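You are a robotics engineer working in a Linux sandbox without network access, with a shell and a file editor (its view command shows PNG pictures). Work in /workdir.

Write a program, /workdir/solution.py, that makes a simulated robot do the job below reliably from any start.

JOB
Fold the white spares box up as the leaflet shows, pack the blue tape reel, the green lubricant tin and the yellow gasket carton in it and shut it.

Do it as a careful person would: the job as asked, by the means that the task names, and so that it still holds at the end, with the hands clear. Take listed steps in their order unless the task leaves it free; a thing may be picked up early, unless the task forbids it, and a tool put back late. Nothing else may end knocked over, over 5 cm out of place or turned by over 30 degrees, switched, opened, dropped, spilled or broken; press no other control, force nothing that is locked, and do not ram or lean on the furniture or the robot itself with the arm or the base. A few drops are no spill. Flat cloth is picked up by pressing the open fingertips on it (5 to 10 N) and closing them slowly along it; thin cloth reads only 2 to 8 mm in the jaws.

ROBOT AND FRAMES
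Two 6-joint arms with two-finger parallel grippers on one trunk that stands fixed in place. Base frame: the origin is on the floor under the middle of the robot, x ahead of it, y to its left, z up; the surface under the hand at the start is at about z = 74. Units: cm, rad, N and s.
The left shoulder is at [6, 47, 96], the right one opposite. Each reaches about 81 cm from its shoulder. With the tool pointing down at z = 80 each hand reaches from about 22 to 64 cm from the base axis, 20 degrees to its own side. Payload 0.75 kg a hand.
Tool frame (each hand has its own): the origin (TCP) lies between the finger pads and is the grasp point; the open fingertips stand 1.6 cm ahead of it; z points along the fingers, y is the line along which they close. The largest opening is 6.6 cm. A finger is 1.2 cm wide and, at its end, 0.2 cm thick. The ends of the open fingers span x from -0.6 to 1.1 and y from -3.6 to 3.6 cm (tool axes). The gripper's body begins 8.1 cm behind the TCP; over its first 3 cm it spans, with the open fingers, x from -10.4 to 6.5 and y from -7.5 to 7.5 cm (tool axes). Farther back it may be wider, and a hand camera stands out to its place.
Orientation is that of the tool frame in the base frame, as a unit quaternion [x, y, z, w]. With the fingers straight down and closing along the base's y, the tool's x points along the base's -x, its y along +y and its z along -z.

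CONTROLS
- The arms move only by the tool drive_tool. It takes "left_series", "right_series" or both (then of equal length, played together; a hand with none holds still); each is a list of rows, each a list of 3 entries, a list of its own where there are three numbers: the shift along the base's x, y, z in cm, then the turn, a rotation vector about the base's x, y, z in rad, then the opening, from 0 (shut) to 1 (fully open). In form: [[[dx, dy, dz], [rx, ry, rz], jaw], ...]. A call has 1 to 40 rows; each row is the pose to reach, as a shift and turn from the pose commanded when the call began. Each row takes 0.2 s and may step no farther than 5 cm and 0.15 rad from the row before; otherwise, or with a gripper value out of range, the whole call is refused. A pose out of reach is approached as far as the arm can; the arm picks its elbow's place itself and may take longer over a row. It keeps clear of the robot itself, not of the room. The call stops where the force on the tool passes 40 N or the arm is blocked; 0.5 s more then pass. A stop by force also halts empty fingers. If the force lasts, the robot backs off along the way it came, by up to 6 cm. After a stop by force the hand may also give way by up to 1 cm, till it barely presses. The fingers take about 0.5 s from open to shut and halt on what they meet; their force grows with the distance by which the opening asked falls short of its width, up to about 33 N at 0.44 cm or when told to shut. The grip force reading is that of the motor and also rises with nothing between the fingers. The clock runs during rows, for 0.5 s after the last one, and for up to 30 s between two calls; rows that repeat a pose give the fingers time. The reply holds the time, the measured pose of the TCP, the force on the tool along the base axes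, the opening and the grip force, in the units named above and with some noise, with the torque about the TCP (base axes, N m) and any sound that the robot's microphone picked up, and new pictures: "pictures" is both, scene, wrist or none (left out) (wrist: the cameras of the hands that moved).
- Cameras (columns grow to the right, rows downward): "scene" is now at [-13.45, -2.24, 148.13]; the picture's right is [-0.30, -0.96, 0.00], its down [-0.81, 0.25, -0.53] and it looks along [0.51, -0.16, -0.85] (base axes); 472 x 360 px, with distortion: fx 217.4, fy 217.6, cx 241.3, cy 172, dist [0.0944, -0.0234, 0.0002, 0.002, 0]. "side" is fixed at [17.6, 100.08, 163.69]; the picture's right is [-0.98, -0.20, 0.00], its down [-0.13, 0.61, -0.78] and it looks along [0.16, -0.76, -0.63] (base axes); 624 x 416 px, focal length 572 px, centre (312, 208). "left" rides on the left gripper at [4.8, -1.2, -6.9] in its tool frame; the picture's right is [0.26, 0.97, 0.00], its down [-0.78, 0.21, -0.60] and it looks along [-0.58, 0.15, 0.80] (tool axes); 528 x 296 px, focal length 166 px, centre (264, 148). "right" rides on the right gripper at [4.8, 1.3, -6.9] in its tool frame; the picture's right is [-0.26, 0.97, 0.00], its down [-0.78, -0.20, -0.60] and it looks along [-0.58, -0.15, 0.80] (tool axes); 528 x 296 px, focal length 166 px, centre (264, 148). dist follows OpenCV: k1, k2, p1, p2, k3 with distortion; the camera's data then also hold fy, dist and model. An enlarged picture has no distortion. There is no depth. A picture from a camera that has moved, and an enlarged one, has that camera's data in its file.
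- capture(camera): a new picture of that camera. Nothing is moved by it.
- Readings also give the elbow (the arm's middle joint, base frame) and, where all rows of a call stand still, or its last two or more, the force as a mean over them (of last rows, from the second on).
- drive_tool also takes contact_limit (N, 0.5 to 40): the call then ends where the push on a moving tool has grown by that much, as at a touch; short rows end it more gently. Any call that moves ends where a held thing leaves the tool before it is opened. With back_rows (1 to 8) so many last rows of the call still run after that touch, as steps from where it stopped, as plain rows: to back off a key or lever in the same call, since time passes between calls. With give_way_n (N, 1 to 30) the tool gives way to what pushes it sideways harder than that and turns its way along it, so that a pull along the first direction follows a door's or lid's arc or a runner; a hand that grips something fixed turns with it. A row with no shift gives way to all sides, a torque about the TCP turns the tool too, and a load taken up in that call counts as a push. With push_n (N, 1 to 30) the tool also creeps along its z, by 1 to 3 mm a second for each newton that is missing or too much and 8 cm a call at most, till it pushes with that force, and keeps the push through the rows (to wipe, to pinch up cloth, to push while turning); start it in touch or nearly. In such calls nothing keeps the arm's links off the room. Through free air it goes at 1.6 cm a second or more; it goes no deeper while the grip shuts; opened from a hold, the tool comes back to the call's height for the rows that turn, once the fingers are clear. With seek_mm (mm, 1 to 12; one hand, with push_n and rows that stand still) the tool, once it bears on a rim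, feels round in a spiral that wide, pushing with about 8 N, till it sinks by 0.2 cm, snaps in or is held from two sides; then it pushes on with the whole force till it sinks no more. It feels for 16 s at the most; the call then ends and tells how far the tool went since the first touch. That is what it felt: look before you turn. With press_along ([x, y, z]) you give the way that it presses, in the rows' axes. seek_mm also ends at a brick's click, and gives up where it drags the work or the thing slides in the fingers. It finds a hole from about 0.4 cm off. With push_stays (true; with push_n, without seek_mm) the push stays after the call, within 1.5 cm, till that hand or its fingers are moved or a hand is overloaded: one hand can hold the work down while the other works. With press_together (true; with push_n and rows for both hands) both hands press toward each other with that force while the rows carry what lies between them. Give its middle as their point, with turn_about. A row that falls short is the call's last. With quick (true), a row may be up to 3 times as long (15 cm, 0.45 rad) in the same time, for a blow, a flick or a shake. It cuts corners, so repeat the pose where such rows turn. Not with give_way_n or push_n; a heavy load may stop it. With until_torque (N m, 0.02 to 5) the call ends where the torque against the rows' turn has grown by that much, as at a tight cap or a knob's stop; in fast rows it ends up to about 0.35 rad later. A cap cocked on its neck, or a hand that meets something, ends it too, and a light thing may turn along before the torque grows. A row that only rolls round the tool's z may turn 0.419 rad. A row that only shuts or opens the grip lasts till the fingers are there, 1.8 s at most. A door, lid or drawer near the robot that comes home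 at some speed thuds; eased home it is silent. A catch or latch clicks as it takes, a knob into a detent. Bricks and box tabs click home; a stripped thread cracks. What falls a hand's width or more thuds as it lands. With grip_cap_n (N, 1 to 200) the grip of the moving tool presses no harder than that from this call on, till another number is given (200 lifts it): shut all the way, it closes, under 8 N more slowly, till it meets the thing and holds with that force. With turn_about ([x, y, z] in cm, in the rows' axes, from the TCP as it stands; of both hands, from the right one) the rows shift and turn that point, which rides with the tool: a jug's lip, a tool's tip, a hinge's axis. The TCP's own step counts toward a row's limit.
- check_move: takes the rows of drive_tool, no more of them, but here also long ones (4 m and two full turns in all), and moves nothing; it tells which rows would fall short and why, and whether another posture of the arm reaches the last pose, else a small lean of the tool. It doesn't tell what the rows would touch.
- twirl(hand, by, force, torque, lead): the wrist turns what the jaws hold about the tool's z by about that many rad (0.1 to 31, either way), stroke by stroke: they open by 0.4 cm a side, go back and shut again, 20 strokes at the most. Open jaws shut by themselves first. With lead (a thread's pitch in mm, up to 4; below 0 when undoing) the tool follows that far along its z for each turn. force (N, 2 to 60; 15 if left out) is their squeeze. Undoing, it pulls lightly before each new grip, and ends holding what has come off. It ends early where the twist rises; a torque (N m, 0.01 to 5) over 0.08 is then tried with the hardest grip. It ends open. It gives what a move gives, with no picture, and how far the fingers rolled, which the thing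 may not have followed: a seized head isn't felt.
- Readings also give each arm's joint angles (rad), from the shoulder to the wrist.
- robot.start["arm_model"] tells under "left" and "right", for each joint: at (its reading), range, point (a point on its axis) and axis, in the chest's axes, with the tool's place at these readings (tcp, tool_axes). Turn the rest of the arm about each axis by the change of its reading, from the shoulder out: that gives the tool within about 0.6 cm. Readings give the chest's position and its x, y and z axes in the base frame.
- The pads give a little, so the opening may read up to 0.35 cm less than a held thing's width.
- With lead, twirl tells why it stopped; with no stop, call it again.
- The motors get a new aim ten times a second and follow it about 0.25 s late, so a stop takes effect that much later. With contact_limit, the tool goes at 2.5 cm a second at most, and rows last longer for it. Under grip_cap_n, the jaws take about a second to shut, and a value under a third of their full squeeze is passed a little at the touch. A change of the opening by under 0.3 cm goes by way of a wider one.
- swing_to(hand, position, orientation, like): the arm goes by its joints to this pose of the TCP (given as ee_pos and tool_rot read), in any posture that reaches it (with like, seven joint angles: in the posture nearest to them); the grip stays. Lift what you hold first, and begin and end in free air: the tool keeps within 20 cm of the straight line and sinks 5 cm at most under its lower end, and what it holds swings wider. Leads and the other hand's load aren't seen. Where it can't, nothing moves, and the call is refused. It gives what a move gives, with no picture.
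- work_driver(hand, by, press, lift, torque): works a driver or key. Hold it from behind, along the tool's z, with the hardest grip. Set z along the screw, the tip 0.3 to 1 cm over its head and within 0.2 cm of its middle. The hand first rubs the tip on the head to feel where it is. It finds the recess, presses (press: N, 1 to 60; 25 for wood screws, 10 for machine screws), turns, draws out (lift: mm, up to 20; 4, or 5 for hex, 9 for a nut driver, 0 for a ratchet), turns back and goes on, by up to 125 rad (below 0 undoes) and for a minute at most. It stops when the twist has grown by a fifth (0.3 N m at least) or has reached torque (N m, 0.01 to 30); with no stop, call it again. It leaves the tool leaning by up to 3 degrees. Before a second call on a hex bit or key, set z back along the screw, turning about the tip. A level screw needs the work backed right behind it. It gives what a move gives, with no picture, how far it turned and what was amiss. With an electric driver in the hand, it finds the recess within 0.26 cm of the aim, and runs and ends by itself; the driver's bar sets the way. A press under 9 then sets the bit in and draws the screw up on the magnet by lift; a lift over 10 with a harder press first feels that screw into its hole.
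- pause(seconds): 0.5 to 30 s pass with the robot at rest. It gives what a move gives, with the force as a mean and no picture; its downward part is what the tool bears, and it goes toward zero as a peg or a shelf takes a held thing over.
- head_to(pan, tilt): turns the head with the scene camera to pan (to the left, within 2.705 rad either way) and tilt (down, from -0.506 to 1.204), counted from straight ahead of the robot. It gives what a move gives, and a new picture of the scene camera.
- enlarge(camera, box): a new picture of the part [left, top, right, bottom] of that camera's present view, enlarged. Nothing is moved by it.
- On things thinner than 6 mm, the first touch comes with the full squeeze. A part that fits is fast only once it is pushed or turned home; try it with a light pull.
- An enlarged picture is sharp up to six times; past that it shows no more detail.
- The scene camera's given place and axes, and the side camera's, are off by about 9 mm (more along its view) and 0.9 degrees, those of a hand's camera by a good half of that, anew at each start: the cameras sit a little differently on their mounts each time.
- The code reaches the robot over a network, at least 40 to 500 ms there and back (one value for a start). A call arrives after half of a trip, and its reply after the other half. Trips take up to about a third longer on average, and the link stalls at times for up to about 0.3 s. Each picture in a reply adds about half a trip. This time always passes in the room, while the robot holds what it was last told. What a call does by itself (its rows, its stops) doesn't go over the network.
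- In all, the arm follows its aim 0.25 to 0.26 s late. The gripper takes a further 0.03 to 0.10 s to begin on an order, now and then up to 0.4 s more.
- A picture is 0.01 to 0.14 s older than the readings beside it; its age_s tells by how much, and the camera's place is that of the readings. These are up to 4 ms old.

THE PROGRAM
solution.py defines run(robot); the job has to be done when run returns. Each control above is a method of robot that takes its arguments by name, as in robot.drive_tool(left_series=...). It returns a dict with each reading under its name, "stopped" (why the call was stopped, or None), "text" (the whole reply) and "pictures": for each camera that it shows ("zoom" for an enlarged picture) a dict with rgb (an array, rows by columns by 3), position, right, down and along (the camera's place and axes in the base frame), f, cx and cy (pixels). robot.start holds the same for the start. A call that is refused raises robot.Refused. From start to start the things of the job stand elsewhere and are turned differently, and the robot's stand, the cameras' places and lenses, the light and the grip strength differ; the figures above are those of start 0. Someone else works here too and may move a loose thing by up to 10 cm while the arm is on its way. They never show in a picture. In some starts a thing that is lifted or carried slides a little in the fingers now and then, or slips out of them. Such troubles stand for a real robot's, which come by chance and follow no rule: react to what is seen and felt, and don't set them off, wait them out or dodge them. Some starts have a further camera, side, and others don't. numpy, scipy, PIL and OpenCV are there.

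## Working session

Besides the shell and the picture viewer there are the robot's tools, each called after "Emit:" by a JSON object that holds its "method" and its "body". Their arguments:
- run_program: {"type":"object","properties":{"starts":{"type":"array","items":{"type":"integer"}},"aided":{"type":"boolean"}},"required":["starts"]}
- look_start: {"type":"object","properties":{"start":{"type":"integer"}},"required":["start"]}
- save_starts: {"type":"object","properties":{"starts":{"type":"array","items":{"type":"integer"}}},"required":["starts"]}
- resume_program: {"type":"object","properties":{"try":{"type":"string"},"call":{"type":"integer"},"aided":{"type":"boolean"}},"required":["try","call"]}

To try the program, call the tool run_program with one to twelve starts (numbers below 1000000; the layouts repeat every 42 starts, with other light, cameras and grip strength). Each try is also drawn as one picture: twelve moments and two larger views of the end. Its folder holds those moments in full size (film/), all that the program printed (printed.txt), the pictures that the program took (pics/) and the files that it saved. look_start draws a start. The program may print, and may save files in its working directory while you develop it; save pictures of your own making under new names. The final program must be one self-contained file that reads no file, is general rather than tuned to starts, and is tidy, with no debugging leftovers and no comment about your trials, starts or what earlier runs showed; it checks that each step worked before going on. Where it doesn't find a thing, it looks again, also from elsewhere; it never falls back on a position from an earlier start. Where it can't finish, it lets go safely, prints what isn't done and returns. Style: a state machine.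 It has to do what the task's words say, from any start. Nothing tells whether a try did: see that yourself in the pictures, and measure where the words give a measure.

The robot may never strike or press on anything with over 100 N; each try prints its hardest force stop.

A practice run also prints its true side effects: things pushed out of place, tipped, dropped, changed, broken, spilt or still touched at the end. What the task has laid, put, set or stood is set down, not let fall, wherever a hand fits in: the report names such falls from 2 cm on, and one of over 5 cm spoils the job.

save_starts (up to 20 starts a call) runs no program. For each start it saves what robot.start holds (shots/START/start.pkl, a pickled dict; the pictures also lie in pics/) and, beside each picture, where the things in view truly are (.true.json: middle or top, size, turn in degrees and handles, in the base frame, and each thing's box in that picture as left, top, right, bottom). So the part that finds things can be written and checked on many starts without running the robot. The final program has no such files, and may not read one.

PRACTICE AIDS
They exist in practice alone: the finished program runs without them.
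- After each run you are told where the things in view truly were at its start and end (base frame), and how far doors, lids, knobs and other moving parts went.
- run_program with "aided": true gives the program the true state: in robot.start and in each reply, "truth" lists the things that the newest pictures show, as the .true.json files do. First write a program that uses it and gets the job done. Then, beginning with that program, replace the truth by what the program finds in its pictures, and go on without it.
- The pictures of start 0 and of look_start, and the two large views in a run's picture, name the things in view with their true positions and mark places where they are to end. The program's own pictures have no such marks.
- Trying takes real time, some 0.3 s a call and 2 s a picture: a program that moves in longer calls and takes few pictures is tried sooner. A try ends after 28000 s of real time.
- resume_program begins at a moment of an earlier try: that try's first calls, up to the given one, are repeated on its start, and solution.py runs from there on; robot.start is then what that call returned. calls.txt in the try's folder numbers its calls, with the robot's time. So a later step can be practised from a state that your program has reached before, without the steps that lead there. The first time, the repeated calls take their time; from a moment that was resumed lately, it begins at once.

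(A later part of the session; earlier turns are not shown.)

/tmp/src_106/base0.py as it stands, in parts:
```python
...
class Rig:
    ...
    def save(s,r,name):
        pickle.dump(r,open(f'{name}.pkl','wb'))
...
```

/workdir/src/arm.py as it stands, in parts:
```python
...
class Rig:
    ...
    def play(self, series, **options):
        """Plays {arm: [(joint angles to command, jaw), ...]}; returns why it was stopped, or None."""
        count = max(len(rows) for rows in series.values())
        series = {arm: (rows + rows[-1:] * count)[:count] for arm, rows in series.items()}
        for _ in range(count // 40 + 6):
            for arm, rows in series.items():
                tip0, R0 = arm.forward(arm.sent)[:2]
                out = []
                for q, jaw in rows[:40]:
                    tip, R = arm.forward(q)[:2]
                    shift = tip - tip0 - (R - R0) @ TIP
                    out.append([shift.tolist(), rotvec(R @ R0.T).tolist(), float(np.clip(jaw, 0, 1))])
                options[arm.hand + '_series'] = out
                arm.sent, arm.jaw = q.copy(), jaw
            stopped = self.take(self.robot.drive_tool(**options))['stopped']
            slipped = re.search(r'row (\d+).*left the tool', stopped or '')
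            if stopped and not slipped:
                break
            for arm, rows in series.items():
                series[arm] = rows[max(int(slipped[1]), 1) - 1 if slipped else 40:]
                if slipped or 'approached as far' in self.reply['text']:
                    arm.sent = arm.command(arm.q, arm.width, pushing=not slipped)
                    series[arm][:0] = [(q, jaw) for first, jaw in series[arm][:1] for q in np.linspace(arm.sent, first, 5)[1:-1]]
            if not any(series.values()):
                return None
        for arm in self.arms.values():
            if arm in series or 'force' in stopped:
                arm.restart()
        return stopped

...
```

```bash
cd /workdir; cat src/steps.py | head -420; cat runs/098_start151/printed.txt | head -40
```

```text
# ---------------------------------------------------------------- the folds
PIN_FORCE, PINCH_FORCE, HOLD_FORCE, PRISE_FORCE = 24.0, 15.0, 20.0, 8.0
FEED = 0.22                      # the share of a crease's force that is pushed with before it is felt
PINCHED = 1.6                    # the opening round the rolled front wall, at the most
UPRIGHT = 92                     # a side wall that is left at this angle stays about square
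CREASE_STIFFNESS = 0.035         # N cm for each degree of spring and each cm of crease


def spring(angle, rest=0.0):
    """By how many degrees a crease springs back from this angle."""
    return float(np.clip(angle - rest, 0, 7.6 + 0.39 * angle))


class Flap:
    """A panel to fold: the middle of its crease, the way out from there, its length and width, and its parent's normal."""

    def __init__(self, name, crease, out, length, width, up=UP):
        self.name, self.out, self.length, self.width, self.up = name, out, length, width, up
        self.crease, self.along = np.array([*crease, CARD / 2][:3]), np.cross(up, out)

    def normal(self, angle):
        """The way in which its outer face is pushed to fold it."""
        return self.up * np.cos(np.radians(angle)) - self.out * np.sin(np.radians(angle))

    def face(self, angle, radius, offset=0.0, off=0.0):
        """A point of its outer face, or `off` that face."""
        return self.crease + offset * self.along + radius * self.normal(angle - 90) - (CARD / 2 + off) * self.normal(angle)

    def angle_at(self, point):
        """The angle at which the point lies on its outer face."""
        x, y = (point - self.crease) @ self.out, (point - self.crease) @ self.up
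        return (np.degrees(np.arctan2(y, x) + np.arcsin(min(CARD / 2 / np.hypot(x, y), 1))) + 90) % 360 - 90

    def push(self, angle, rest, radius):
        return self.normal(angle) * spring(angle, rest) * CREASE_STIFFNESS * self.width / radius


SIDES = [Flap('sideL', (-9.15, 0), -U, 4.37, 11.1), Flap('sideR', (9.15, 0), U, 4.37, 11.1)]
WINGS = [Flap('wingL', (-8.7, 16.7), -U, 3.55, 9.5), Flap('wingR', (8.7, 16.7), U, 3.55, 9.5)]
FRONT = Flap('inner', (0, -10.86), -V, 4.06, 17.6)
CREASED = {'front': 22, 'top': 24, 'inner': 13}
HALF_ROLLED = {'front': 52, 'top': 55, 'inner': 30}
ROLLED = {'front': 89, 'top': 80, 'inner': 99}
SHUT = {'back': 87, 'lid': 92, 'flap': 86}
CREASING, CLOSING = 'crease the front wall', 'shut the lid'


def on_front(wall, top, inner, radius):
    """A point of the inner panel's outer face, with the front's three creases at these angles."""
    return folded({'front': wall, 'top': top, 'inner': inner}, 'inner', 0, -10.88 - radius, 0)


def pressing(slope, force):
    return force * FRONT.normal(slope)


class Folder(Bench):
    """The folds. Each one first plans and yields its cost, so that it can be priced, and is carried out when it is run on."""

    def approach(self, arm, pose, width, back, near=0.9):
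        """Brings the hand from afar to a pose, by way of the one `back`."""
        self.travel(arm, arm.posture(*self.pose(*back)), width)
        self.go(arm, (pose[0] + near * unit(back[0] - pose[0]), pose[1]), step=2)
        self.rig.settle(arm)
        if np.linalg.norm(arm.tip - arm.forward(arm.goal)[0]) > 0.9:
            raise Failed(f'the {arm.hand} hand does not get to its place')
        self.go(arm, pose)

    def lift(self, flap, offsets=(0, 2, -2)):
        """Bends a flap that lies flat up a little: one finger pins the card, the other grips the flap's edge and rises."""
        opening = min(flap.length + 2.5, OPENING)
        tilt, top = -np.degrees(0.39 / opening), 30
        options = []
        for offset in offsets:
            pin = flap.crease + offset * flap.along - (opening - flap.length - 0.6) * flap.out + CARD / 2 * UP
            for arm, side, sway in product((self.left, self.right), (1, -1), (0, 7, -7)):
                first, last = (finger_at(pin, straddle(flap.out, t, side, sway), -side, w)
                               for t, w in ((tilt, opening), (top, opening - 1)))
                options.append((0.1 * abs(offset) + 0.5 * abs(sway), arm, [raised(first, 6), first, last], (pin, side, sway)))
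        cost, arm, poses, (pin, side, sway), _ = self.only(self.rank(options, self.box.outline()), 'lift the ' + flap.name)
        yield cost
        print('   lift', flap.name, arm.hand, round(cost, 1), pin, side, sway)  #dev
        self.outcomes = [{flap.name: 12}]
        self.attempts[flap.name] += 1

        def pivot(moves, asked, **options):
            return self.trace(arm, [finger_at(pin, straddle(flap.out, t, side, sway), -side, w) for t, w in moves], asked, **options)

        self.park(self.other(arm))
        self.approach(arm, poses[1], opening, poses[0])
        self.bear(arm, -PIN_FORCE * UP)
        self.log(arm)  #dev
        for _ in range(4):
            drop = (self.tip(arm, -side) - self.tip(arm, side))[2]
            if 0.28 < drop < 0.39:
                break
            tilt += np.clip((drop - 0.33) * 14, -2.5, 2.5)
            pivot([(tilt, opening)], opening)
        self.log(arm)  #dev
        self.rig.grip(arm, 0, hold=0, grip_cap_n=PINCH_FORCE)
        self.log(arm)  #dev
        pin[:2], arm.pushing = self.tip(arm, -side)[:2], -side
        pivot([(t, arm.width) for t in np.linspace(tilt, 0, 10)], 0)
        self.log(arm)  #dev
        for tilt, less in ((8, 0), (19, 0), (top, 4)):
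            arm.push = self.box.R @ ((less - PIN_FORCE) * UP)
            pivot([(tilt, arm.width - 0.05)], 0, step=0.6)
            self.log(arm); self.peek(flap.crease, 8)  #dev
            if arm.width < flap.length - 0.6:
                break
        self.rig.anchor(arm)
        pin[:2] = self.tip(arm, -side)[:2]
        pivot([(tilt, w) for w in np.linspace(arm.width, OPENING, 4)[1:]], np.linspace(arm.width, OPENING, 4)[1:], pushes=-4 * UP)
        self.leave(arm)

    def only(self, ranked, what):
        if not ranked:
            raise NoWay(f'no hand can reach to {what}')
        return ranked[0]

    def pair(self, options, width, holds_of, card, what, together=None):
        """The best way to work with one hand while the other one holds the card down on one of the places."""
        holds, solved, best = {}, {}, (self.too_dear,)
        for cost, arm, poses, choice, path in self.rank(options, card, 6):
            other, order = self.other(arm), poses[:together]
            if other not in holds:
                holds[other] = holds_of(other, card)
            for number, (hold_cost, hold, opening, finger) in enumerate(holds[other]):
                if cost + hold_cost > best[0]:
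                    break
                least = 2.0 - 0.5 * np.log(best[0] - cost - hold_cost)
                tight = next((i for i, pose in enumerate(order) if hand_gap(pose, width, hold[1], opening) < least), None)
                if tight is not None:
                    order.insert(0, order.pop(tight))
                    continue
                if (other, number) not in solved:
                    solved[other, number] = self.arm_cost(other, hold)
                more, postures = solved[other, number]
                if cost + hold_cost + more < best[0]:
                    gap = min(self.arm_gap(arm, q, width, postures[1], opening) for q in path[:together])
                    total = cost + hold_cost + more + np.exp((2.0 - gap) / 0.5)
                    if total < best[0]:
                        best = (total, arm, poses, choice, (hold, opening, finger), cost, hold_cost + more, gap)
        if len(best) == 1:
            raise NoWay(f'the two hands cannot reach to {what}')
        yield best[0]
        print('   pair', what, best[1].hand, np.round([best[0], *best[5:]], 1), np.round(best[3], 2), 'hold', best[4][0][1][0], best[4][0][1][1][:, 2], best[4][1])  #dev
        return best[1:5]

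    def holds_on(self, places):
        return lambda arm, card: self.holds(arm, places, card)

    def holds(self, arm, places, card):
        """The ways to set both fingertips down side by side around one of the places: (cost, poses, opening)."""
        options, standing = [], card[card[:, 2] > self.box.origin[2] + 0.9]
        for cost, place in places:
            reach = self.box.R.T @ unit((self.box.world(place) - arm.points[0]) * [1, 1, 0])
            for slant, swing, side in product((10, 22, 32, 42), np.linspace(-1.2, 1.2, 7), (1, -1)):
                toward = turn(UP * swing) @ reach
                pose = (place + 0.15 * UP, axes(lean(slant, toward), side * toward))
                for width in (5.0, 3.0, 1.0):
                    if block_gap(standing, self.pose(*pose), finger_blocks(width)) > 0.6:
                        options.append((cost + (slant / 45) ** 2 + 0.4 * (5 - width) + self.hand_cost([pose], card),
                                        [back_off(raised(pose, 3), 4), pose], width, 0))
                        break
        return sorted(options, key=lambda o: o[0])

    def hold(self, arm, poses, width, finger, against):
        """Presses the card onto the table, and a little against the way in which it will be pushed."""
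        self.approach(arm, poses[1], width, poses[0])
        self.bear(arm, -HOLD_FORCE * UP - against, finger)

    def sweep(self, arm, flap, end, R, radius, offset, finger):
        """Pushes a panel round its crease, each stride from where the fingertip has got to, and lets it spring back gently."""
        def pose(angle):
            return finger_at(flap.face(angle, radius, offset), R, finger)

        rest, arm.pushing, share = self.box.angles[flap.name], finger, FEED
        aim = angle = flap.angle_at(self.tip(arm, finger))
        for _ in range(40):
            tip = self.tip(arm, finger)
            out = np.linalg.norm(np.cross(tip - flap.crease, flap.along))
            print(f'[{flap.angle_at(tip):.0f} r{out:.1f} {share:.1f}]', end='')  #dev
            if out > flap.length + 0.3:
                break
            gain, angle = flap.angle_at(tip) - angle, flap.angle_at(tip)
            if angle > end - 3:
                self.let_set(5)
                self.log(arm); self.peek(flap.crease)  #dev
                break
            share = np.clip(share + 0.006 * (0.8 * (aim - angle + gain) - gain), 0.1, 1.6)
            aim = angle + np.clip(0.6 * (end - angle), 5, 16)
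            self.rig.anchor(arm)
            if self.trace(arm, [pose(aim)], OPENING, share * flap.push(aim, rest, radius)):
                break
        self.rig.anchor(arm)
        back = [pose(a) for a in np.linspace(angle, 0.5 * angle, 5)[1:]]
        if out < flap.length + 0.3:
            self.trace(arm, back, pushes=np.outer([0.5, 0.2, 0, 0], share * flap.push(angle, rest, radius)), step=1.5)

    def prise(self, arm, flap, R, finger, offset):
        """Pushes a slanted fingertip against the edge of a flat flap and leads it up; tells whether the edge stayed on it."""
        def beside(height):
            return finger_at(np.r_[(edge + 1.2 * flap.out)[:2], height], R, finger)

        edge = flap.face(0, flap.length, offset)
        self.go(arm, beside(0.1))
        self.bear(arm, -6 * UP, finger)
        self.rig.anchor(arm)
        self.trace(arm, [finger_at(np.r_[edge[:2], self.tip(arm, finger)[2]], R, finger)],
                   pushes=-3 * UP - PRISE_FORCE * flap.out, step=0.5)
        miss = self.tip(arm, finger) - edge
        print(f'   prise in {miss @ flap.out:.1f} z{miss[2]:.1f}', end='')  #dev
        for angle in (6, 12, 18, 26):
            self.rig.anchor(arm)
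            self.trace(arm, [finger_at(flap.face(angle, flap.length, offset) + miss, R, finger)],
                       pushes=PRISE_FORCE * flap.normal(angle + 90) + UP, step=0.5)
            stayed = np.linalg.norm(np.cross(self.tip(arm, finger) - miss - flap.crease, flap.along)) > flap.length - 0.7
            print(f' {angle}:{np.linalg.norm(np.cross(self.tip(arm, finger) - miss - flap.crease, flap.along)) - flap.length:.1f},{flap.angle_at(self.tip(arm, finger) - miss):.0f}', end='')  #dev
            if not stayed:
                break
        print()  #dev
        self.rig.anchor(arm)
        self.go(arm, beside(self.tip(arm, finger)[2] + 0.2), push=np.zeros(3))
        self.rig.settle(arm, 0.3, 2)
        return stayed

    def fold(self, flap, angle, places, offsets=(0, 2, -2)):
        """Prises a flap off the table, scoops it up with one finger and pushes it over to this angle."""
        start, slant, radius = max(self.box.angles[flap.name], 8), 45, flap.length - 1.1

        def stroke(offset, side, swing):
            R = straddle(flap.out, -slant, side, 0, swing)
            points = [flap.face(a, flap.length, offset) + 1.1 * R[:, 2] for a in np.linspace(min(start, 90 - slant), 90 - slant, 4)]
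            points[0][2] = max(points[0][2], 0.3)
            entry = np.r_[(flap.face(min(start, 90 - slant), flap.length, offset) + flap.out)[:2], points[0][2]]
            return ([finger_at(p, R, side) for p in [entry + 5 * UP, entry] + points]
                    + [finger_at(flap.face(a, radius, offset), R, side) for a in (90, angle)])

        options = [(0.1 * abs(offset) + (swing / 20) ** 2, arm, [stroke(offset, side, swing)[i] for i in (0, 1, 5, 6, 7)],
                    (offset, side, swing))
                   for offset, arm, side, swing in product(offsets, (self.left, self.right), (1, -1), (0, 15, -15, 30, -30))]
        card = np.vstack([self.box.outline(**{flap.name: a}) for a in (start, 90, angle)])
        arm, _, (offset, side, swing), hold = yield from self.pair(options, OPENING, self.holds_on(places), card, 'fold the ' + flap.name)
        other, poses = self.other(arm), stroke(offset, side, swing)
        self.outcomes = [{flap.name: 0.6 * angle, **{ear: -38 for ear in HINGES if PANELS[ear][0] == flap.name}}]
        self.attempts[flap.name] += 1
        self.park(arm)
        self.hold(other, *hold, -3 * flap.out)
        self.approach(arm, poses[1], OPENING, poses[0])
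        if start < 11:
            any(self.prise(arm, flap, poses[0][1], side, offset) for _ in range(3))
            self.go(arm, poses[1])
        arm.pushing = side
        self.trace(arm, poses[2:6], pushes=FEED * np.array([flap.push(a, start, radius) for a in np.linspace(start, 90 - slant, 4)]))
        self.sweep(arm, flap, angle, poses[0][1], radius, offset, side)
        self.leave(arm)
        self.leave(other)

    def fold_side(self, flap):
        places = [(0.05 * (6 + u), flap.out * u + v * V + CARD * UP) for u in (-5, -2.5, 0) for v in (-3, 0, 3)]
        return self.fold(flap, 156, places)

    def fold_wing(self, flap):
        """Folds a wing flat onto the lid, which lies on the table."""
        places = [(0.1 * abs(d - 6), flap.crease - d * flap.out + a * flap.along + CARD / 2 * UP) for d in (5, 8, 11) for a in (-2, 1)]
        return self.fold(flap, 160, places, offsets=(0,))

    def fold_inner(self):
        return self.fold(FRONT, 45, [(0.1 * abs(u) + 0.3 * (v + 8), np.array([u, v, CARD])) for u in (0, 4, -4, 7, -7) for v in (-8, -6.6)])

    def fold_tuck(self, angle=88):
        """Grips the tuck flap, with the lid in the air, and twists it round its crease; the lid is lowered meanwhile."""
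        def grasp(back, flap, finger, sway):
            F, t = panel_frames({'back': back, 'lid': self.box.angles['lid'], 'flap': flap})['flap']
            z = F @ [np.sin(sway), -np.cos(sway), 0]
            return F @ [0, 22.1, CARD / 2] + t, np.c_[np.cross(finger * F[:, 2], z), finger * F[:, 2], z]

        def stroke(lowered, finger, sway, count):
            stops = np.linspace([back, start], [back - lowered, angle], count + 1)
            poses = [grasp(*stop, finger, sway) for stop in (*stops, (back, 0.6 * angle))]
            return [back_off(poses[0], 5)] + poses

        back, start = self.box.angles['back'], self.box.angles['flap']
        options = [(4 * sway ** 2 + abs(lowered - 10) / 10, arm, stroke(lowered, finger, sway, 3), (lowered, finger, sway))
                   for arm, lowered, finger, sway in product((self.left, self.right), (0, 10, 20), (1, -1), (0, 0.25, -0.25))]
        cost, arm, _, choice, _ = self.only(self.rank(options, self.box.outline()), 'fold the tuck flap')
        yield cost
        print('   tuck', arm.hand, round(cost, 1), choice)  #dev
        poses = stroke(*choice, 12)
        self.outcomes = [{'flap': 0.6 * angle, 'lid': 2}]
        self.park(self.other(arm))
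        self.approach(arm, poses[1], 4.5, poses[0], near=3)
        self.rig.grip(arm, 0, grip_cap_n=200)
        for part in (poses[2:6], poses[6:10], poses[10:-1]):
            self.rig.anchor(arm)
            self.trace(arm, part)
            self.log(arm); self.peek((0, 10, 6))  #dev
        self.let_set()
        self.rig.anchor(arm)
        self.go(arm, poses[-1], step=1.5)
        self.rig.grip(arm, 3.0)
        self.leave(arm)

    def press(self, place, force, what, outcomes):
        """Presses down on a place near the front wall with the shut fingertips."""
        options = [((slant / 20) ** 2 + 0.2 * abs(offset), arm, [raised(pose, 5), pose], None)
                   for arm, offset, slant, side in product((self.left, self.right), (0, 3, -3), (0, 12, -12, 24, -24), (1, -1))
                   for pose in [(place + offset * U, straddle(U, slant, side))]]
        cost, arm, poses, _, _ = self.only(self.rank(options, self.box.outline()), what)
        yield cost
        self.outcomes = outcomes
        self.park(self.other(arm))
        self.approach(arm, poses[1], 0, poses[0])
        for share in (0.4, 0.7, 1.0):
            self.rig.anchor(arm)
            self.bear(arm, -share * force * UP, hold=2)
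            self.log(arm); self.peek(place, 12)  #dev
        self.leave(arm)

    def seat(self):
        """Presses the top of the rolled front wall down, so that its tabs go into their slots."""
        return self.press(np.array([0, -5.5, 4.8]), 24, 'press the front wall home', [HALF_ROLLED])

    def fold_ear(self, name, angle=166):
        """Grips an ear of a standing side from above and twists it round its crease."""
        su, sv = (1 if name[-1] == 'R' else -1), (1 if name[-2] == 'B' else -1)
        side, start = PANELS[name][0], self.box.angles[name]

        def grasp(wall, ear, finger, tilt):
            F, t = panel_frames({side: wall, name: ear})[name]
            z = F @ [-su * np.cos(tilt), np.sin(tilt), 0]
            return F @ [su * 11.5, sv * (9.45 - 0.25 * sv), CARD / 2] + t, np.c_[np.cross(finger * F[:, 2], z), finger * F[:, 2], z]

        def stroke(wall, finger, tilt, count):
            first = grasp(self.box.angles[side], start, finger, tilt)
            return ([back_off(first, 5), first] + [grasp(wall, a, finger, tilt) for a in np.linspace(start, angle, count + 1)[1:]]
                    + [grasp(UPRIGHT, angle / 2, finger, tilt)])

        options = [(4 * tilt ** 2 + abs(wall - 88) / 8, arm, stroke(wall, finger, tilt, 4), (wall, finger, tilt))
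                   for arm, wall, finger, tilt in product((self.left, self.right), (76, 82, 88), (1, -1), (0, 0.25, -0.25))]
        places = [(0.03 * (6 + su * u), np.array([u, v, CARD])) for u in (-su * 5, -su * 2.5, 0) for v in (-3, 0, 3)]
        arm, _, choice, hold = yield from self.pair(options, 2.5, self.holds_on(places), self.box.outline(), 'fold the ' + name)
        other, poses = self.other(arm), stroke(*choice, 12)
        self.outcomes = [{name: 86, side: 87}]
        self.park(arm)
        self.hold(other, *hold, 0 * U)
        self.approach(arm, poses[1], 2.5, poses[0], near=3)
        self.rig.grip(arm, 0, grip_cap_n=200)
        for part in (poses[2:6], poses[6:10], poses[10:-1]):
            self.rig.anchor(arm)
            self.trace(arm, part)
        self.let_set()
        self.peek()  #dev
        self.rig.anchor(arm)
        self.trace(arm, poses[-3:8:-1] + poses[-1:], step=1.5)
        self.bear(arm, -3 * UP)
        self.rig.grip(arm, 2.0)
        self.leave(arm)
        self.leave(other)

    def stroke(self, out, stops, holds, offsets, what, outcomes, keys, sways=(0, 8, -8, 16, -16), last=None, **angles):
        """Leads one hand through stops in the plane across a crease, while the other one holds the card.

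        A stop is (finger, its place, slant, opening, push), and may add how far short of it, along the push, the finger may stay."""
        def pose(stop, offset, side, sway):
            finger, place, slant, width = stop[:4]
            return finger_at(place + offset * np.cross(UP, out), straddle(out, -slant, side, sway), finger * side, width)

        options = [(0.1 * abs(offset) + (sway / 15) ** 2, arm, [pose(stops[i], offset, side, sway) for i in (0, 1, *keys, -1)],
                    (offset, side, sway))
                   for offset, arm, side, sway in product(offsets, (self.left, self.right), (1, -1), sways)]
        arm, poses, choice, hold = yield from self.pair(options, stops[keys[-1]][3], holds, self.box.outline(**angles), what, -1)
        other, side = self.other(arm), choice[1]
        self.outcomes = outcomes
        self.attempts[what] += 1
        self.park(arm)
        self.hold(other, *hold, -3 * out)
        was = self.tip(other, hold[2])
        self.approach(arm, poses[1], stops[1][3], poses[0])
        self.rig.grip(arm, stops[1][3], grip_cap_n=200)
        for stop in stops[2:last]:
            self.box.origin[:2] += (self.box.R @ (self.tip(other, hold[2]) - was))[:2]
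            self.rig.anchor(arm)
            arm.pushing = stop[0] * side
            if self.trace(arm, [pose(stop, *choice)], stop[3], stop[4]):
                raise Failed(f'it took too much force to {what}')
            print(np.array(stop[1][1:]).round(1), self.tip(arm, -side)[1:].round(1), self.tip(arm, side)[1:].round(1), (self.box.R.T @ arm.force).round(), end=''); self.peek((0, -6, 3), 12)  #dev
            if any((stop[1] - self.tip(arm, arm.pushing)) @ unit(stop[4]) > short for short in stop[5:]):
                raise Failed(f'something was in the way to {what}')
        return arm, lambda stop: pose(stop, *choice)

    def crease_front(self):
        """Scoops the front wall up against a finger of the holding hand and bends its inner panel over."""
        def holds(_, card):
            options = []
            for u, tilt, side, sway in product((0, 1.2, -1.2), (30, 36, 42), (1, -1), (0, 10, -10, 20, -20)):
                pose = finger_at(np.array([u, -5.25, CARD + 0.1]), straddle(-V, tilt, side, sway), -side, 2.8)
                cost = 0.1 * abs(tilt - 36) + (sway / 15) ** 2 + self.hand_cost([pose], card)
                options.append((cost, [back_off(raised(pose, 3), 4), pose], 2.8, -side))
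            return sorted(options, key=lambda o: o[0])

        edge = folded(self.box.angles, 'inner', 0, -14.92, 0)
        low = edge * [1, 1, 0] + max(0.45, edge[2] - 1.2) * UP
        farther = 0.3 + 0.3 * (self.attempts[CREASING] % 3)
        stops = [(1, place, 45, OPENING, 0 * V) for place in (low - V + 6 * UP, low - V, low + 0.8 * V)]
        stops += [(1, low + 0.9 * V, 45, OPENING, V, 0.75)]
        stops += [(1, on_front(wall, top, 20, radius + farther * (wall > 40)), 45, width, pressing(wall + top + 20, force))
                  for wall, top, radius, width, force in ((5, 5, 2.7, OPENING, 1), (20, 10, 1.8, OPENING, 2), (42, 12, 1.0, 4.8, 3),
                                                          (45, 30, 1.1, 4.8, 5), (45, 50, 1.3, 4.8, 5), (45, 68, 1.6, 4.8, 5))]
        stops += [(1, on_front(30, 25, 15, 2.7), 45, OPENING, 0 * V)]
        arm, _ = yield from self.stroke(-V, stops, holds, (4, -4, 5.5, -5.5), CREASING, [CREASED], (6, 9))
        self.leave(arm)
        self.leave(self.other(arm))

    def roll(self):
        """Pushes the front wall up, rolls its inner panel over the ears and pinches the two together."""
        def on_wall(angle, radius):
Could not clear the work place: the green lubricant tin was not gripped
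Could not clear the work place: the green lubricant tin slipped out of the fingers
Could not clear the work place: no hand can reach to move the yellow gasket carton
Could not roll the front wall home: something was in the way to roll the front wall
Could not roll the front wall home: something was in the way to roll the front wall
Not done: roll the front wall home; fold the back wall up; fold the wings in; fold the tuck flap in; pack the things; shut the lid
```

```bash
cd /workdir; sed -n 418,560p src/steps.py; cat src/dbg.py; cat build.sh
```

```text
    def roll(self):
        """Pushes the front wall up, rolls its inner panel over the ears and pinches the two together."""
        def on_wall(angle, radius):
            return folded({'front': angle}, 'front', 0, -5.91 - radius, 0)

        wall = self.box.angles['front']
        low = on_wall(wall, 3.4) * [1, 1, 0] + max(0.4, on_wall(wall, 3.4)[2] - 0.5) * UP
        entry = low - 3 * V
        stops = [(1, place, 45, OPENING, 0 * V) for place in (entry + 6 * UP - 3 * V, entry, low)]
        stops += [(1, on_wall(angle, 3.3), 45, OPENING, pressing(angle, 2)) for angle in (max(wall, 35), 60, 84)]
        if self.box.angles['top'] + self.box.angles['inner'] > 76:      # half rolled: the inner panel now lies between the fingers
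            stops.append((1, on_wall(78, 2.6), 47, 5.6, pressing(78, 2)))
        else:
            top, inner = np.clip([self.box.angles['top'], self.box.angles['inner']], (15, 5), (38, 26))
            stops += [(1, on_wall(45, 3.0), 45, OPENING, 0 * V), (1, np.array([0, -17.5, 3.5]), 45, OPENING, 0 * V),
                      (-1, on_front(30, top, inner, 3.0) - 1.2 * V, 50, 3.0, 0 * V)]
            for wall, more, width, force in ((42, 0, 3.0, 1), (55, 2, 3.6, 2), (66, 6, 4.2, 3), (74, 13, 4.4, 3)):
                stops.append((-1, on_front(wall, top + more, inner + more, 3.1), 50, width, pressing(wall + top + inner + 2 * more, force)))
        for angles, height, on, down in (((77, 54, 36), 2.6, 0.5, 3), ((78, 72, 40), 2.4, 0, 4),
                                         ((84, 88, 42), 2.2, 0, 4), ((87, 95, 48), 1.8, 0.5, 5)):
            place = on_front(*angles, 3.1)
            span = place - on_wall(angles[0], height)
            slant = max(10, np.degrees(np.arctan2(span[2], span[1])))
            stops.append((-1, place, slant, np.linalg.norm(span), np.array([0, on, -down]), 0.85))
        stops += [(-1, np.array([0, v, w]), slant, width, -down * UP) for v, w, slant, width, down in
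                  ((-3.4, 1.45, 0, 2.65, 3), (-3.5, 1.25, -18, 3.5, 3), (-5.1, 1.6, -18, 1.9, 6))]
        places = [(0.6 * v + 0.3 * abs(u + 3), np.array([u, v, CARD])) for u in (-3, -1.5, 0) for v in (1, 2.2, 3.4)]
        arm, pose = yield from self.stroke(-V, stops, self.holds_on(places), (-3,), 'roll the front wall', [HALF_ROLLED, ROLLED],
                                           (5, -4, -7), (0, -6, 6), -3)
        self.rig.anchor(arm)
        self.rig.follow(arm, [arm.goal], push=np.zeros(3))
        self.leave(self.other(arm), 10)
        self.park(self.other(arm))
        self.rig.anchor(arm)
        self.trace(arm, [pose(stops[-3])], *stops[-3][3:], hold=1)
        self.log(arm)  #dev
        self.latch(arm, pose, stops[-2])
        self.rig.anchor(arm)
        self.rig.follow(arm, [arm.goal], push=np.zeros(3), width=OPENING, hold=2)
        self.leave(arm)

    def latch(self, arm, pose, stop):
        """Pinches the inner panel to the wall, bears down and eases the grip till the tabs drop into their slots.

        The steeper the pinch, the more it lifts the tabs: off the floor if they stick there, but over the slots if it is too steep."""
        finger, place, slant, width, push = stop
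        for steeper in (-12 * (self.attempts['pinch'] % 2), 9):
            self.rig.anchor(arm)
            self.trace(arm, [pose((finger, place, slant - steeper, width))], width, push, hold=1)
            self.rig.settle(arm, 0.15, 1)
            self.log(arm)  #dev
            self.bear(arm, -6 * UP)
            self.rig.grip(arm, 0, hold=12, grip_cap_n=200)
            self.log(arm)  #dev
            self.rig.anchor(arm)
            if arm.width > PINCHED:
                low = arm.goal
                self.rig.follow(arm, [lifted(low, 1)], push=np.zeros(3), hold=8)
                self.rig.follow(arm, [low])
                self.log(arm, 'lifted')  #dev
            if arm.width < PINCHED:
                self.attempts['pinch'] += 1
                break
        self.rig.anchor(arm)
        self.bear(arm, -15 * UP, hold=2)
        self.log(arm)  #dev
        clicks = self.rig.clicks
        for force in (14, 9, 6):
            self.rig.grip(arm, 0, hold=3, grip_cap_n=force)
            self.log(arm)  #dev
            if self.rig.clicks > clicks or min(self.tip(arm, side)[2] for side in (1, -1)) < 0.7:
                break

    def leans_on(self, place, way):
        """The ways to hold the box with the shut fingertips on a place, slanted along this way."""
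        def holds(_, card):
            options = []
            for slant, swing, side in product((36, 44), (0, 0.25, -0.25), (1, -1)):
                toward = turn(UP * swing) @ way
                pose = (place, axes(lean(slant, toward), side * toward))
                options.append((10 * swing ** 2 + self.hand_cost([pose], card), [back_off(raised(pose, 3), 4), pose], 0, 0))
            return sorted(options, key=lambda o: o[0])

        return holds

    def nudge(self):
        """Pushes in a tuck flap that stands on the front wall, while the other hand bears on the lid near its crease."""
        on = folded({**self.box.angles, 'flap': 86}, 'flap', 0, 22.8, 0)
        on[2] = max(on[2], 5.4)
        stops = [(1, on + v * V + w * UP, 48, 0, push * V) for v, w, push in
                 ((-4, 4, 0), (-1.2, 0.2, 0), (0, 0.2, 2), (0.5, 0.2, 4), (1.0, 0, 5), (1.0, -0.4, 5), (-2, 0.3, 0))]
        holds = self.leans_on(folded(self.box.angles, 'lid', 0, 12.6, -0.1), -V)
        arm, _ = yield from self.stroke(-V, stops, holds, (0,), 'push the tuck flap in', [SHUT], (4,))
        self.leave(arm)
        self.leave(self.other(arm))

    def shut(self):
        """One hand pushes the lid over and backs the box; the other holds the front wall, then tucks the flap in behind it."""
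        def pushing(total, radius, force, width=0.0, off=0.0):
            total = max(total, back + bent)
            wall = min(90, total - bent)
            push = force * turn(U * np.radians(total)) @ UP - 0.4 * force * UP * (total > 90)
            return -1, folded({'back': wall, 'lid': total - wall}, 'lid', 0, 10.22 + radius, -off), 42, width, push

        def backing(lid, gap=0.0):
            rise = np.radians(90 - lid)
            height = 4.45 + (4.66 - gap) * np.tan(rise) + CARD / 2 / np.cos(rise)
            return -1, np.array([0, 1.25 + gap, height]), 42, OPENING, -1.0 * V - 2.0 * UP

        def tucking(lid, angle, radius, off=0.0):
            F = turn(U * np.radians(90 + lid))
            flap = Flap('flap', folded({'back': 90, 'lid': lid}, 'lid', 0, 21.0), F @ V, 3.45, 16.4, F @ UP)
            off += 0.5 * abs(flap.normal(angle) @ R[:, 0])
            return (flap.face(angle, radius, 0, off), R), FEED * flap.push(angle, rest, radius)

        def lid_angle():
            return 90 - np.degrees(np.arctan2(max(self.tip(arm, finger)[2] for finger in (1, -1)) - 4.55, 4.6))

        def tuck(lid, angle, radius):
            self.box.origin += self.box.R @ V * max(0, self.tip(arm)[1] - was)
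            self.rig.anchor(other)
            self.rig.anchor(arm)
            if self.together((other, *tucking(lid, angle, radius)), (arm, pose(backing(lid)), backing(lid)[4])):
                raise Failed('it took too much force to tuck the flap in')
            self.log(arm); self.log(other); self.peek((0, 0, 3), 14)  #dev

        back, bent, rest = (self.box.angles[name] for name in ('back', 'lid', 'flap'))
        ajar = (61, 59, 63)[self.attempts[CLOSING] % 3]      # the lid's angle while the flap is pushed in over the front wall
        nearer = np.clip(0.05 * (bent - 10), 0, 1.7)      # a lid that is bent already is pushed lower down, or the back wall lags
        first = pushing(0, 8.8, 0, 0, 1.8)
        stops = [(-1, first[1] + 5 * unit(V + UP), *first[2:]), first, pushing(62, 9, 0.5, 0, 0.3), pushing(78, 9, 1), pushing(93, 9, 1.5),
                 pushing(102, 8.5 - nearer / 2, 2), pushing(112, 8 - nearer, 2, 2), pushing(125, 7.2 - nearer, 2, OPENING),
                 backing(50, 0.5), backing(56), backing(ajar)]
        holds = self.leans_on(np.array([0, -5.2, 4.9]), V)
        outcomes = [SHUT] + [{'back': 50, 'lid': lid} for lid in (25, 35, 45)]
        arm, pose = yield from self.stroke(V, stops, holds, (0,), CLOSING, outcomes, (4, 8), (0, 8, -8), last=9, back=90, lid=80)
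        other = self.other(arm)
        R = self.box.R.T @ other.forward(other.goal)[1]
        self.rig.anchor(other)
        self.go(other, (self.tip(other) + 0.6 * UP - 0.3 * V, None), (np.array([0, -10.5, 8.0]), R), push=np.zeros(3))
        for stop in stops[9:]:
            if lid_angle() < 47.5:
                raise Failed('the finger did not get behind the back wall')


import pickle, os, sys, time, builtins, traceback
np.set_printoptions(precision=2,suppress=True,linewidth=200)
RESUME=None; QUIET=True; STOP=None; VISION=False; WRIST=True; SHOW=False
_log=[]
def print(*a,**k):
    if not _log: _log.append(open('log.txt','w'))
    builtins.print(*a,**k,file=_log[0],flush=True)
def save(o,n): pickle.dump(o,open(n+'.pkl','wb'))
def truth(r):
    t=r.get('truth') or []
    return {x['name']:x for x in (t['things'] if isinstance(t,dict) else t)}
SHORT={'back wall':'back','left back ear':'earBL','right back ear':'earBR','left front ear':'earFL','right front ear':'earFR','left side':'sideL','right side':'sideR','lid':'lid','left lid wing':'wingL','right lid wing':'wingR','front wall':'front','wall top':'top','inner wall':'inner','lid flap':'flap'}
def hinges(T): return {SHORT[n[17:]]:t for n,t in T.items() if 'now' in t and 'spares' in n}
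def true_box(T,angles,z):
    t=T['white spares box']; A=dict(angles); H=hinges(T); A.update({k:h['now'] for k,h in H.items()})
    ax=[np.arctan2(x['axis'][1],x['axis'][0])-np.arctan2(*PANELS[k][2][::-1]) for k,x in H.items() if k in('back','front','lid','flap')+(('sideL','sideR') if t['tilt']<10 else ())]
    yaw=np.angle(np.mean(np.exp(1j*np.array(ax)))) if ax else np.radians(t['yaw'])
    A['tilt']=A['back'] if t['tilt']>12 else 0
    b=Box([0,0,z],yaw,A); b.origin[:2]=(t['centre']-b.R@folded(A,'base',0,0))[:2]
    return b
class Dev(Job):
    watch=(); off=None
    def calibrate(s):
        s.cams={k:{a:(b if a!='rgb' else b[...,:0]) for a,b in v.items()} for k,v in s.robot.start['pictures'].items()}; s.shown={}; s.now={}
        Job.calibrate(s)
        T=s.robot.T
        if T: s.off=(s.box.origin-true_box(T,{},0).origin)*[1,1,0]
        print('box',s.off,s.box.origin,np.degrees(s.box.yaw).round(1),'side' in s.cams)
    def log(s,a,m=''):
        print(m,a.hand[0],*([s.tip(a,-1),s.tip(a,1)] if a.width>0.7 else [s.tip(a)]),'goal',s.box.local(a.forward(a.goal)[0]),'F',(s.box.R.T@a.force).round(0),'w',a.width,'ff',s.rig.reply[a.hand+'_finger_force'])
    def check(s,t):
        x=s.robot.T.get(t.name)
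        print('   thing',t.name,t.place,t.misfits,*([] if x is None or t.place is None else ['err',(t.place-x['centre']-s.off)[:2],0 if t.round else round((np.degrees(t.yaw)-x['yaw']+90)%180-90),'local',s.box.local(t.place)]))
    def see(s,at=(0,0,2),rad=16,cam='side'):
        v=View({**s.cams[cam],'rgb':np.zeros(s.cams[cam]['rgb'].shape[:2]+(3,),np.uint8)}) if cam=='side' else s.views['scene']
        P=s.box.world(at); q=v.project(P); w=v.f[0]*rad/((P-v.eye)@v.R[:,2]); H,W=v.rgb.shape[:2]; h=w*H/W
        x=np.clip(q[0],w,W-w); y=np.clip(q[1],h,H-h)
        r=s.robot.enlarge(camera=cam,box=[int(x-w),int(y-h),int(x+w),int(y+h)]); s.tell(truth(r)); return r
    def tell(s,T):
        b=T.get('white spares box'); now={k:h['now'] for k,h in hinges(T).items()}; s.now.update(now)
        if T: print('   see',s.robot.n,b and (b['centre'],b['yaw'],b['tilt']),' '.join(f'{k} {now[k]:.0f}' for k in HINGES if k in now and (k in s.unsure or abs(now[k]-s.shown.get(k,0))>2.5)))
        s.shown.update({k:v for k,v in now.items() if abs(v-s.shown.get(k,0))>2.5})
    def peek(s,at=(0,0,2),rad=17):
        if not QUIET: s.see(at,rad,'side' if 'side' in s.cams else 'scene')
    @property
    def unsure(s): return [h for h in HINGES if any(h in o for o in s.outcomes)]
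    def sights(s,points,margin,arms):
        out=Job.sights(s,points,margin,arms); s.shots.append([{**{k:v for k,v in vars(x.view).items() if k in('R','eye','f','c','slack','pivot')},'png':cv2.imencode('.png',x.view.rgb)[1]} for x in out]); return out
    def look(s):
        before=(s.box.copy(),list(s.outcomes)); s.robot.T={}; s.shots=[]; unsure=s.unsure
        if unsure and s.off is not None:
            for k in unsure:
                if k not in hinges(s.robot.T):
                    P=s.box.world(folded(s.box.angles,k,*np.mean(PANELS[k][3],0))); s.enlarge(P+[[3,3,3],[-3,-3,-3],[3,-3,3],[-3,3,3]],4)
        s.park(); n=s.robot.n; t0=time.process_time(); lost=False
        try: Job.look(s)
        except Failed:
            if VISION is True: raise
            lost=True
        T=s.robot.T; s.outcomes=before[1]; s.tell(T); s.outcomes=[]; s.stale=False
        tb=true_box(T,{**s.box.angles,**{k:h['now'] for k,h in hinges(T).items()}},s.box.origin[2]) if 'white spares box' in T else None
        if tb: tb.origin+=s.off
        pack=lambda b:b and (b.origin,b.yaw,b.angles)
        save(dict(n=n,before=pack(before[0]),outcomes=before[1],fixed=s.fixed,true=pack(tb),got=pack(s.box),listed=list(hinges(T)),shots=s.shots,T=T),f'look{n:04d}')
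        if tb:
            e=s.box.spot-tb.spot; e[2]=(e[2]+180)%360-180; bad={k:round(s.box.angles[k]-tb.angles[k]) for k in hinges(T) if abs(s.box.angles[k]-tb.angles[k])>3}
            gross=lost or np.abs(e/[1.0,1.0,12,12]).max()>1 or max([abs(v) for k,v in bad.items() if k not in('top','inner','flap')],default=0)>16
            print('   VISION','GROSS' if gross else 'err',e.round(1),bad,f'{time.process_time()-t0:.0f}s')
            if (gross and VISION=='rescue') or not VISION: s.box=tb
        else: print('   got',s.box.spot.round(1),{k:round(s.box.angles[k]) for k in unsure})
    def turn(s,state):
        print(f'== {state} call {s.robot.n} t {s.rig.reply["time"]:.0f} real {time.time()-s.robot.t0:.0f} spot',s.box and s.box.spot.round(1))
        if s.clutter is not None and not os.path.exists('base.pkl'): save((s.clutter,s.zone,s.views['scene']),'base')
        if s.cal: s.cal.shots=[]
        keep=s.robot,s.clutter,getattr(s,'zone',None),s.views,s.rig.reply,s.scene; s.shots=[]
        s.robot=s.rig.robot=s.clutter=s.zone=s.views=s.scene=None; s.rig.reply={k:v for k,v in keep[4].items() if k!='pictures'}
        col=[t.colour for t in s.things]
        for t in s.things: t.colour=None
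        save((s,state),f'ck{keep[0].n:04d}')
        for t,c in zip(s.things,col): t.colour=c
        s.robot,s.clutter,s.zone,s.views,s.rig.reply,s.scene=keep; s.rig.robot=s.robot
        if STOP and STOP(s,state): s.finish(state,{}); raise Halt()
    def finish(s,state,turns):
        builtins.print(state,'real',round(time.time()-s.robot.t0),' '.join(f'{k}{v}' for k,v in turns.items()))
class Halt(Exception): pass
class Tap:
    def __init__(s,robot,n=0): s.r=robot; s.n=n; s.start=robot.start; s.Refused=robot.Refused; s.T=truth(robot.start); s.t0=time.time()
    def __getattr__(s,k):
        f=getattr(s.r,k)
        def g(**a):
            s.n+=1; r=f(**a); s.T.update(truth(r))
            for l in r.get('text','').split('\n'):
                if k!='check_move' and any(w in l for w in ('sound','hear','click','thud','short','reach','meet')): print('   SOUND',s.n,l[:200])
            if r.get('stopped'): print('   STOP',s.n,r['stopped'][:110])
            return r
        return g
def register():
    import types
    m=sys.modules['sol']=types.ModuleType('sol')
    for k,v in list(globals().items()):
        if isinstance(v,type) and v.__module__ in (__name__,'sol'): v.__module__='sol'; setattr(m,k,v)
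def begin(robot):
    register()
    if RESUME is None: return Dev(Tap(robot)),'survey'
    def ck(r): return pickle.load(open(f'/workdir/runs/{r[0]}/ck{r[1]:04d}.pkl','rb'))
    R=min(RESUME,key=lambda r:abs(ck(r)[0].rig.reply['time']-robot.start['time'])); n=R[1]; print('resume',R)
    b,state=ck(R); b.clutter,b.zone,scene=pickle.load(open(f'/workdir/runs/{R[0]}/base.pkl','rb')); b.views={'scene':scene}
    for t,f in zip(b.things,things()): t.colour=f.colour
    b.robot=b.rig.robot=Tap(robot,n); b.rig.take(robot.start); b.stale=True
    for a in (b.left,b.right): b.rig.anchor(a)
    for t,f in zip(b.things,things()): t.slot=f.slot
    return b,state if len(R)==2 else R[2]
_run=run
def run(robot):
    try: _run(robot)
    except Halt: pass
    except Exception:
        print(traceback.format_exc()); builtins.print('CRASH',traceback.format_exc()[-300:])
#!/bin/bash
# build.sh            -> final program;  build.sh dev [settings] -> development build
cd /workdir
cat src/head.py src/vision.py src/arm.py src/find.py src/track.py src/calib.py src/work.py src/steps.py src/job.py > /tmp/all.py
if [ -n "$1" ]; then grep -v '#final$' /tmp/all.py > solution.py; cat src/dbg.py >> solution.py; shift; for l in "$@"; do echo "$l" >> solution.py; done
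else grep -v '#dev$' /tmp/all.py | sed 's/  #final$//' > solution.py; fi
python3 -c "import ast;ast.parse(open('/workdir/solution.py').read())"
```

```bash
cd /workdir; awk '{print $2,$4}' runs/098_start151/calls.txt | awk 'BEGIN{p=""}{ if($2=="enlarge" && p!="enlarge" && p!="capture") printf "%d:%ds ", NR,$1; p=$2}' | fold -w 200 | head -40; ls runs/098_start151/pics | wc -l
```

```text
4:17s 6:21s 8:29s 14:62s 16:67s 18:74s 20:79s 22:88s 24:95s 37:126s 54:159s 80:209s 102:250s 127:303s 150:359s 164:391s 200:462s 249:555s 289:644s 332:739s 349:786s 366:830s 398:905s 413:939s 433:1025
s 455:1103s 471:1140s 495:1219s 523:1302s 539:1340s 555:1384s 573:1429s 599:1481s 614:1511s 650:1596s 689:1683s 736:1785s 779:1889s 810:1963s 823:1990s 865:2092s 910:2196s 921:2221s 968:2335s 1013:244
1s 1029:2472s 1063:2558s 1105:2651s 1150:2757s 1197:2866s 1210:2893s 1247:2983s 1291:3084s 1337:3182s 1349:3209s 1392:3312s 1439:3419s 1481:3518s 1497:3549s 1541:3654s 1584:3760s 1631:3870s 1674:3973s
 1688:4001s 1726:4092s 1772:4201s 1814:4300s 1859:4404s 364
```

```bash
cd /workdir; ls -v runs/098_start151/pics/*.png | xargs -n1 basename | tr '\n' ' ' | fold -w 220; cat runs/098_start151/pics/$(ls -v runs/098_start151/pics | grep json | sed -n 80p)
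```

```text
000_left.png 000_right.png 000_scene.png 000_side.png 005_scene.png 006_zoom.png 007_left.png 009_zoom.png 010_left.png 012_zoom.png 013_left.png 015_left.png 017_left.png 020_right.png 022_zoom.png 023_right.png 025_zoo
m.png 026_right.png 028_zoom.png 029_right.png 030_zoom.png 032_right.png 034_zoom.png 037_zoom.png 040_right.png 054_zoom.png 055_zoom.png 056_zoom.png 059_right.png 074_zoom.png 076_zoom.png 077_zoom.png 079_right.png 
103_right.png 105_zoom.png 108_right.png 128_right.png 130_zoom.png 131_zoom.png 134_left.png 156_left.png 159_zoom.png 161_right.png 181_right.png 185_zoom.png 200_zoom.png 239_zoom.png 240_left.png 241_zoom.png 242_rig
ht.png 243_zoom.png 292_zoom.png 293_zoom.png 294_zoom.png 334_zoom.png 335_zoom.png 336_zoom.png 380_zoom.png 381_zoom.png 382_zoom.png 398_zoom.png 399_zoom.png 400_zoom.png 416_zoom.png 417_zoom.png 418_zoom.png 450_z
oom.png 451_zoom.png 452_zoom.png 465_zoom.png 487_zoom.png 488_zoom.png 489_zoom.png 510_zoom.png 511_zoom.png 512_zoom.png 527_zoom.png 552_zoom.png 553_zoom.png 554_zoom.png 581_zoom.png 582_zoom.png 583_zoom.png 598_
zoom.png 615_zoom.png 616_zoom.png 617_zoom.png 633_zoom.png 634_zoom.png 635_zoom.png 660_zoom.png 661_zoom.png 662_zoom.png 675_zoom.png 712_zoom.png 713_zoom.png 714_zoom.png 752_zoom.png 753_zoom.png 754_zoom.png 800
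_zoom.png 801_zoom.png 802_zoom.png 844_zoom.png 845_zoom.png 846_zoom.png 876_zoom.png 877_zoom.png 878_zoom.png 889_zoom.png 932_zoom.png 933_zoom.png 934_zoom.png 978_zoom.png 979_zoom.png 980_zoom.png 990_zoom.png 10
37_zoom.png 1038_zoom.png 1039_zoom.png 1083_zoom.png 1084_zoom.png 1085_zoom.png 1100_zoom.png 1134_zoom.png 1135_zoom.png 1136_zoom.png 1177_zoom.png 1178_zoom.png 1179_zoom.png 1223_zoom.png 1224_zoom.png 1225_zoom.pn
g 1270_zoom.png 1271_zoom.png 1272_zoom.png 1284_zoom.png 1321_zoom.png 1322_zoom.png 1323_zoom.png 1366_zoom.png 1367_zoom.png 1368_zoom.png 1412_zoom.png 1413_zoom.png 1414_zoom.png 1425_zoom.png 1468_zoom.png 1469_zoo
m.png 1470_zoom.png 1516_zoom.png 1517_zoom.png 1518_zoom.png 1558_zoom.png 1559_zoom.png 1560_zoom.png 1574_zoom.png 1619_zoom.png 1620_zoom.png 1621_zoom.png 1663_zoom.png 1664_zoom.png 1665_zoom.png 1710_zoom.png 1711
_zoom.png 1712_zoom.png 1754_zoom.png 1755_zoom.png 1756_zoom.png 1768_zoom.png 1806_zoom.png 1807_zoom.png 1808_zoom.png 1853_zoom.png 1854_zoom.png 1855_zoom.png 1895_zoom.png 1896_zoom.png 1897_zoom.png 1941_zoom.png 
1942_zoom.png 1943_zoom.png {"position": [29.42, -43.03, 108.96], "right": [-0.9096, 0.3547, 0.2167], "down": [0.3078, 0.2246, 0.9246], "along": [0.2793, 0.9076, -0.3135], "f": 526.8, "cx": 259.2, "cy": 410.6, "age_s": 0.041}
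```

```bash
cd /workdir; python3 - <<'E'
from PIL import Image, ImageDraw
N=[633,660,712,752,800,844,932]
W,H=480,300
M=Image.new('RGB',(W*3,H*len(N)))
for i,n in enumerate(N):
  for j in range(3):
    im=Image.open(f'runs/098_start151/pics/{n+j}_zoom.png').convert('RGB')
    im.thumbnail((W,H)); d=ImageDraw.Draw(im); d.text((5,5),str(n+j),fill=(255,255,0))
    M.paste(im,(j*W,i*H))
M.save('/tmp/m.png')
E
sed -n 595,700p runs/098_start151/calls.txt | tr '\n' ';' | sed 's/drive_tool/d/g' | fold -w 220
```

```text
595 1468.9 s d;596 1471.5 s d;597 1476.7 s d;598 1481.3 s d;599 1481.8 s enlarge;600 1482.5 s enlarge;601 1483.2 s enlarge;602 1490.8 s d;603 1492.0 s d;604 1493.2 s d;605 1494.4 s d;606 1495.5 s d;607 1497.6 s d;608 149
9.2 s d;609 1501.4 s d;610 1502.6 s d;611 1504.2 s d;612 1506.0 s d;613 1510.9 s d;614 1511.3 s enlarge;615 1519.7 s d;616 1521.2 s d;617 1522.4 s d;618 1523.7 s d;619 1524.8 s d;620 1526.2 s d;621 1527.9 s d;622 1533.5 
s d;623 1535.1 s d;624 1536.3 s d;625 1537.4 s d;626 1538.5 s d;627 1540.0 s d;628 1541.4 s d;629 1543.1 s d;630 1544.7 s d;631 1546.0 s d;632 1547.4 s d;633 1549.1 s d;634 1552.2 s d;635 1554.0 s d;636 1555.8 s d;637 15
57.6 s d;638 1559.0 s d;639 1560.8 s d;640 1562.5 s d;641 1567.5 s d;642 1571.3 s d;643 1573.2 s d;644 1575.2 s d;645 1577.4 s d;646 1579.0 s d;647 1581.2 s d;648 1588.9 s d;649 1595.5 s d;650 1596.0 s enlarge;651 1596.7
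 s enlarge;652 1597.3 s enlarge;653 1604.4 s d;654 1606.1 s d;655 1607.3 s d;656 1608.4 s d;657 1610.2 s d;658 1615.6 s d;659 1617.2 s d;660 1618.5 s d;661 1619.7 s d;662 1621.0 s d;663 1622.7 s d;664 1624.1 s d;665 1625
.2 s d;666 1626.6 s d;667 1628.2 s d;668 1630.0 s d;669 1635.2 s d;670 1638.8 s d;671 1640.8 s d;672 1642.0 s d;673 1644.0 s d;674 1646.9 s d;675 1651.0 s d;676 1653.0 s d;677 1654.8 s d;678 1658.4 s d;679 1659.5 s d;680
 1660.7 s d;681 1664.8 s d;682 1666.6 s d;683 1668.3 s d;684 1670.0 s d;685 1671.8 s d;686 1673.5 s d;687 1675.8 s d;688 1682.6 s d;689 1683.1 s enlarge;690 1683.8 s enlarge;691 1684.4 s enlarge;692 1691.7 s d;693 1693.3
 s d;694 1694.7 s d;695 1695.9 s d;696 1697.1 s d;697 1698.5 s d;698 1700.4 s d;699 1705.6 s d;700 1707.2 s d;
```

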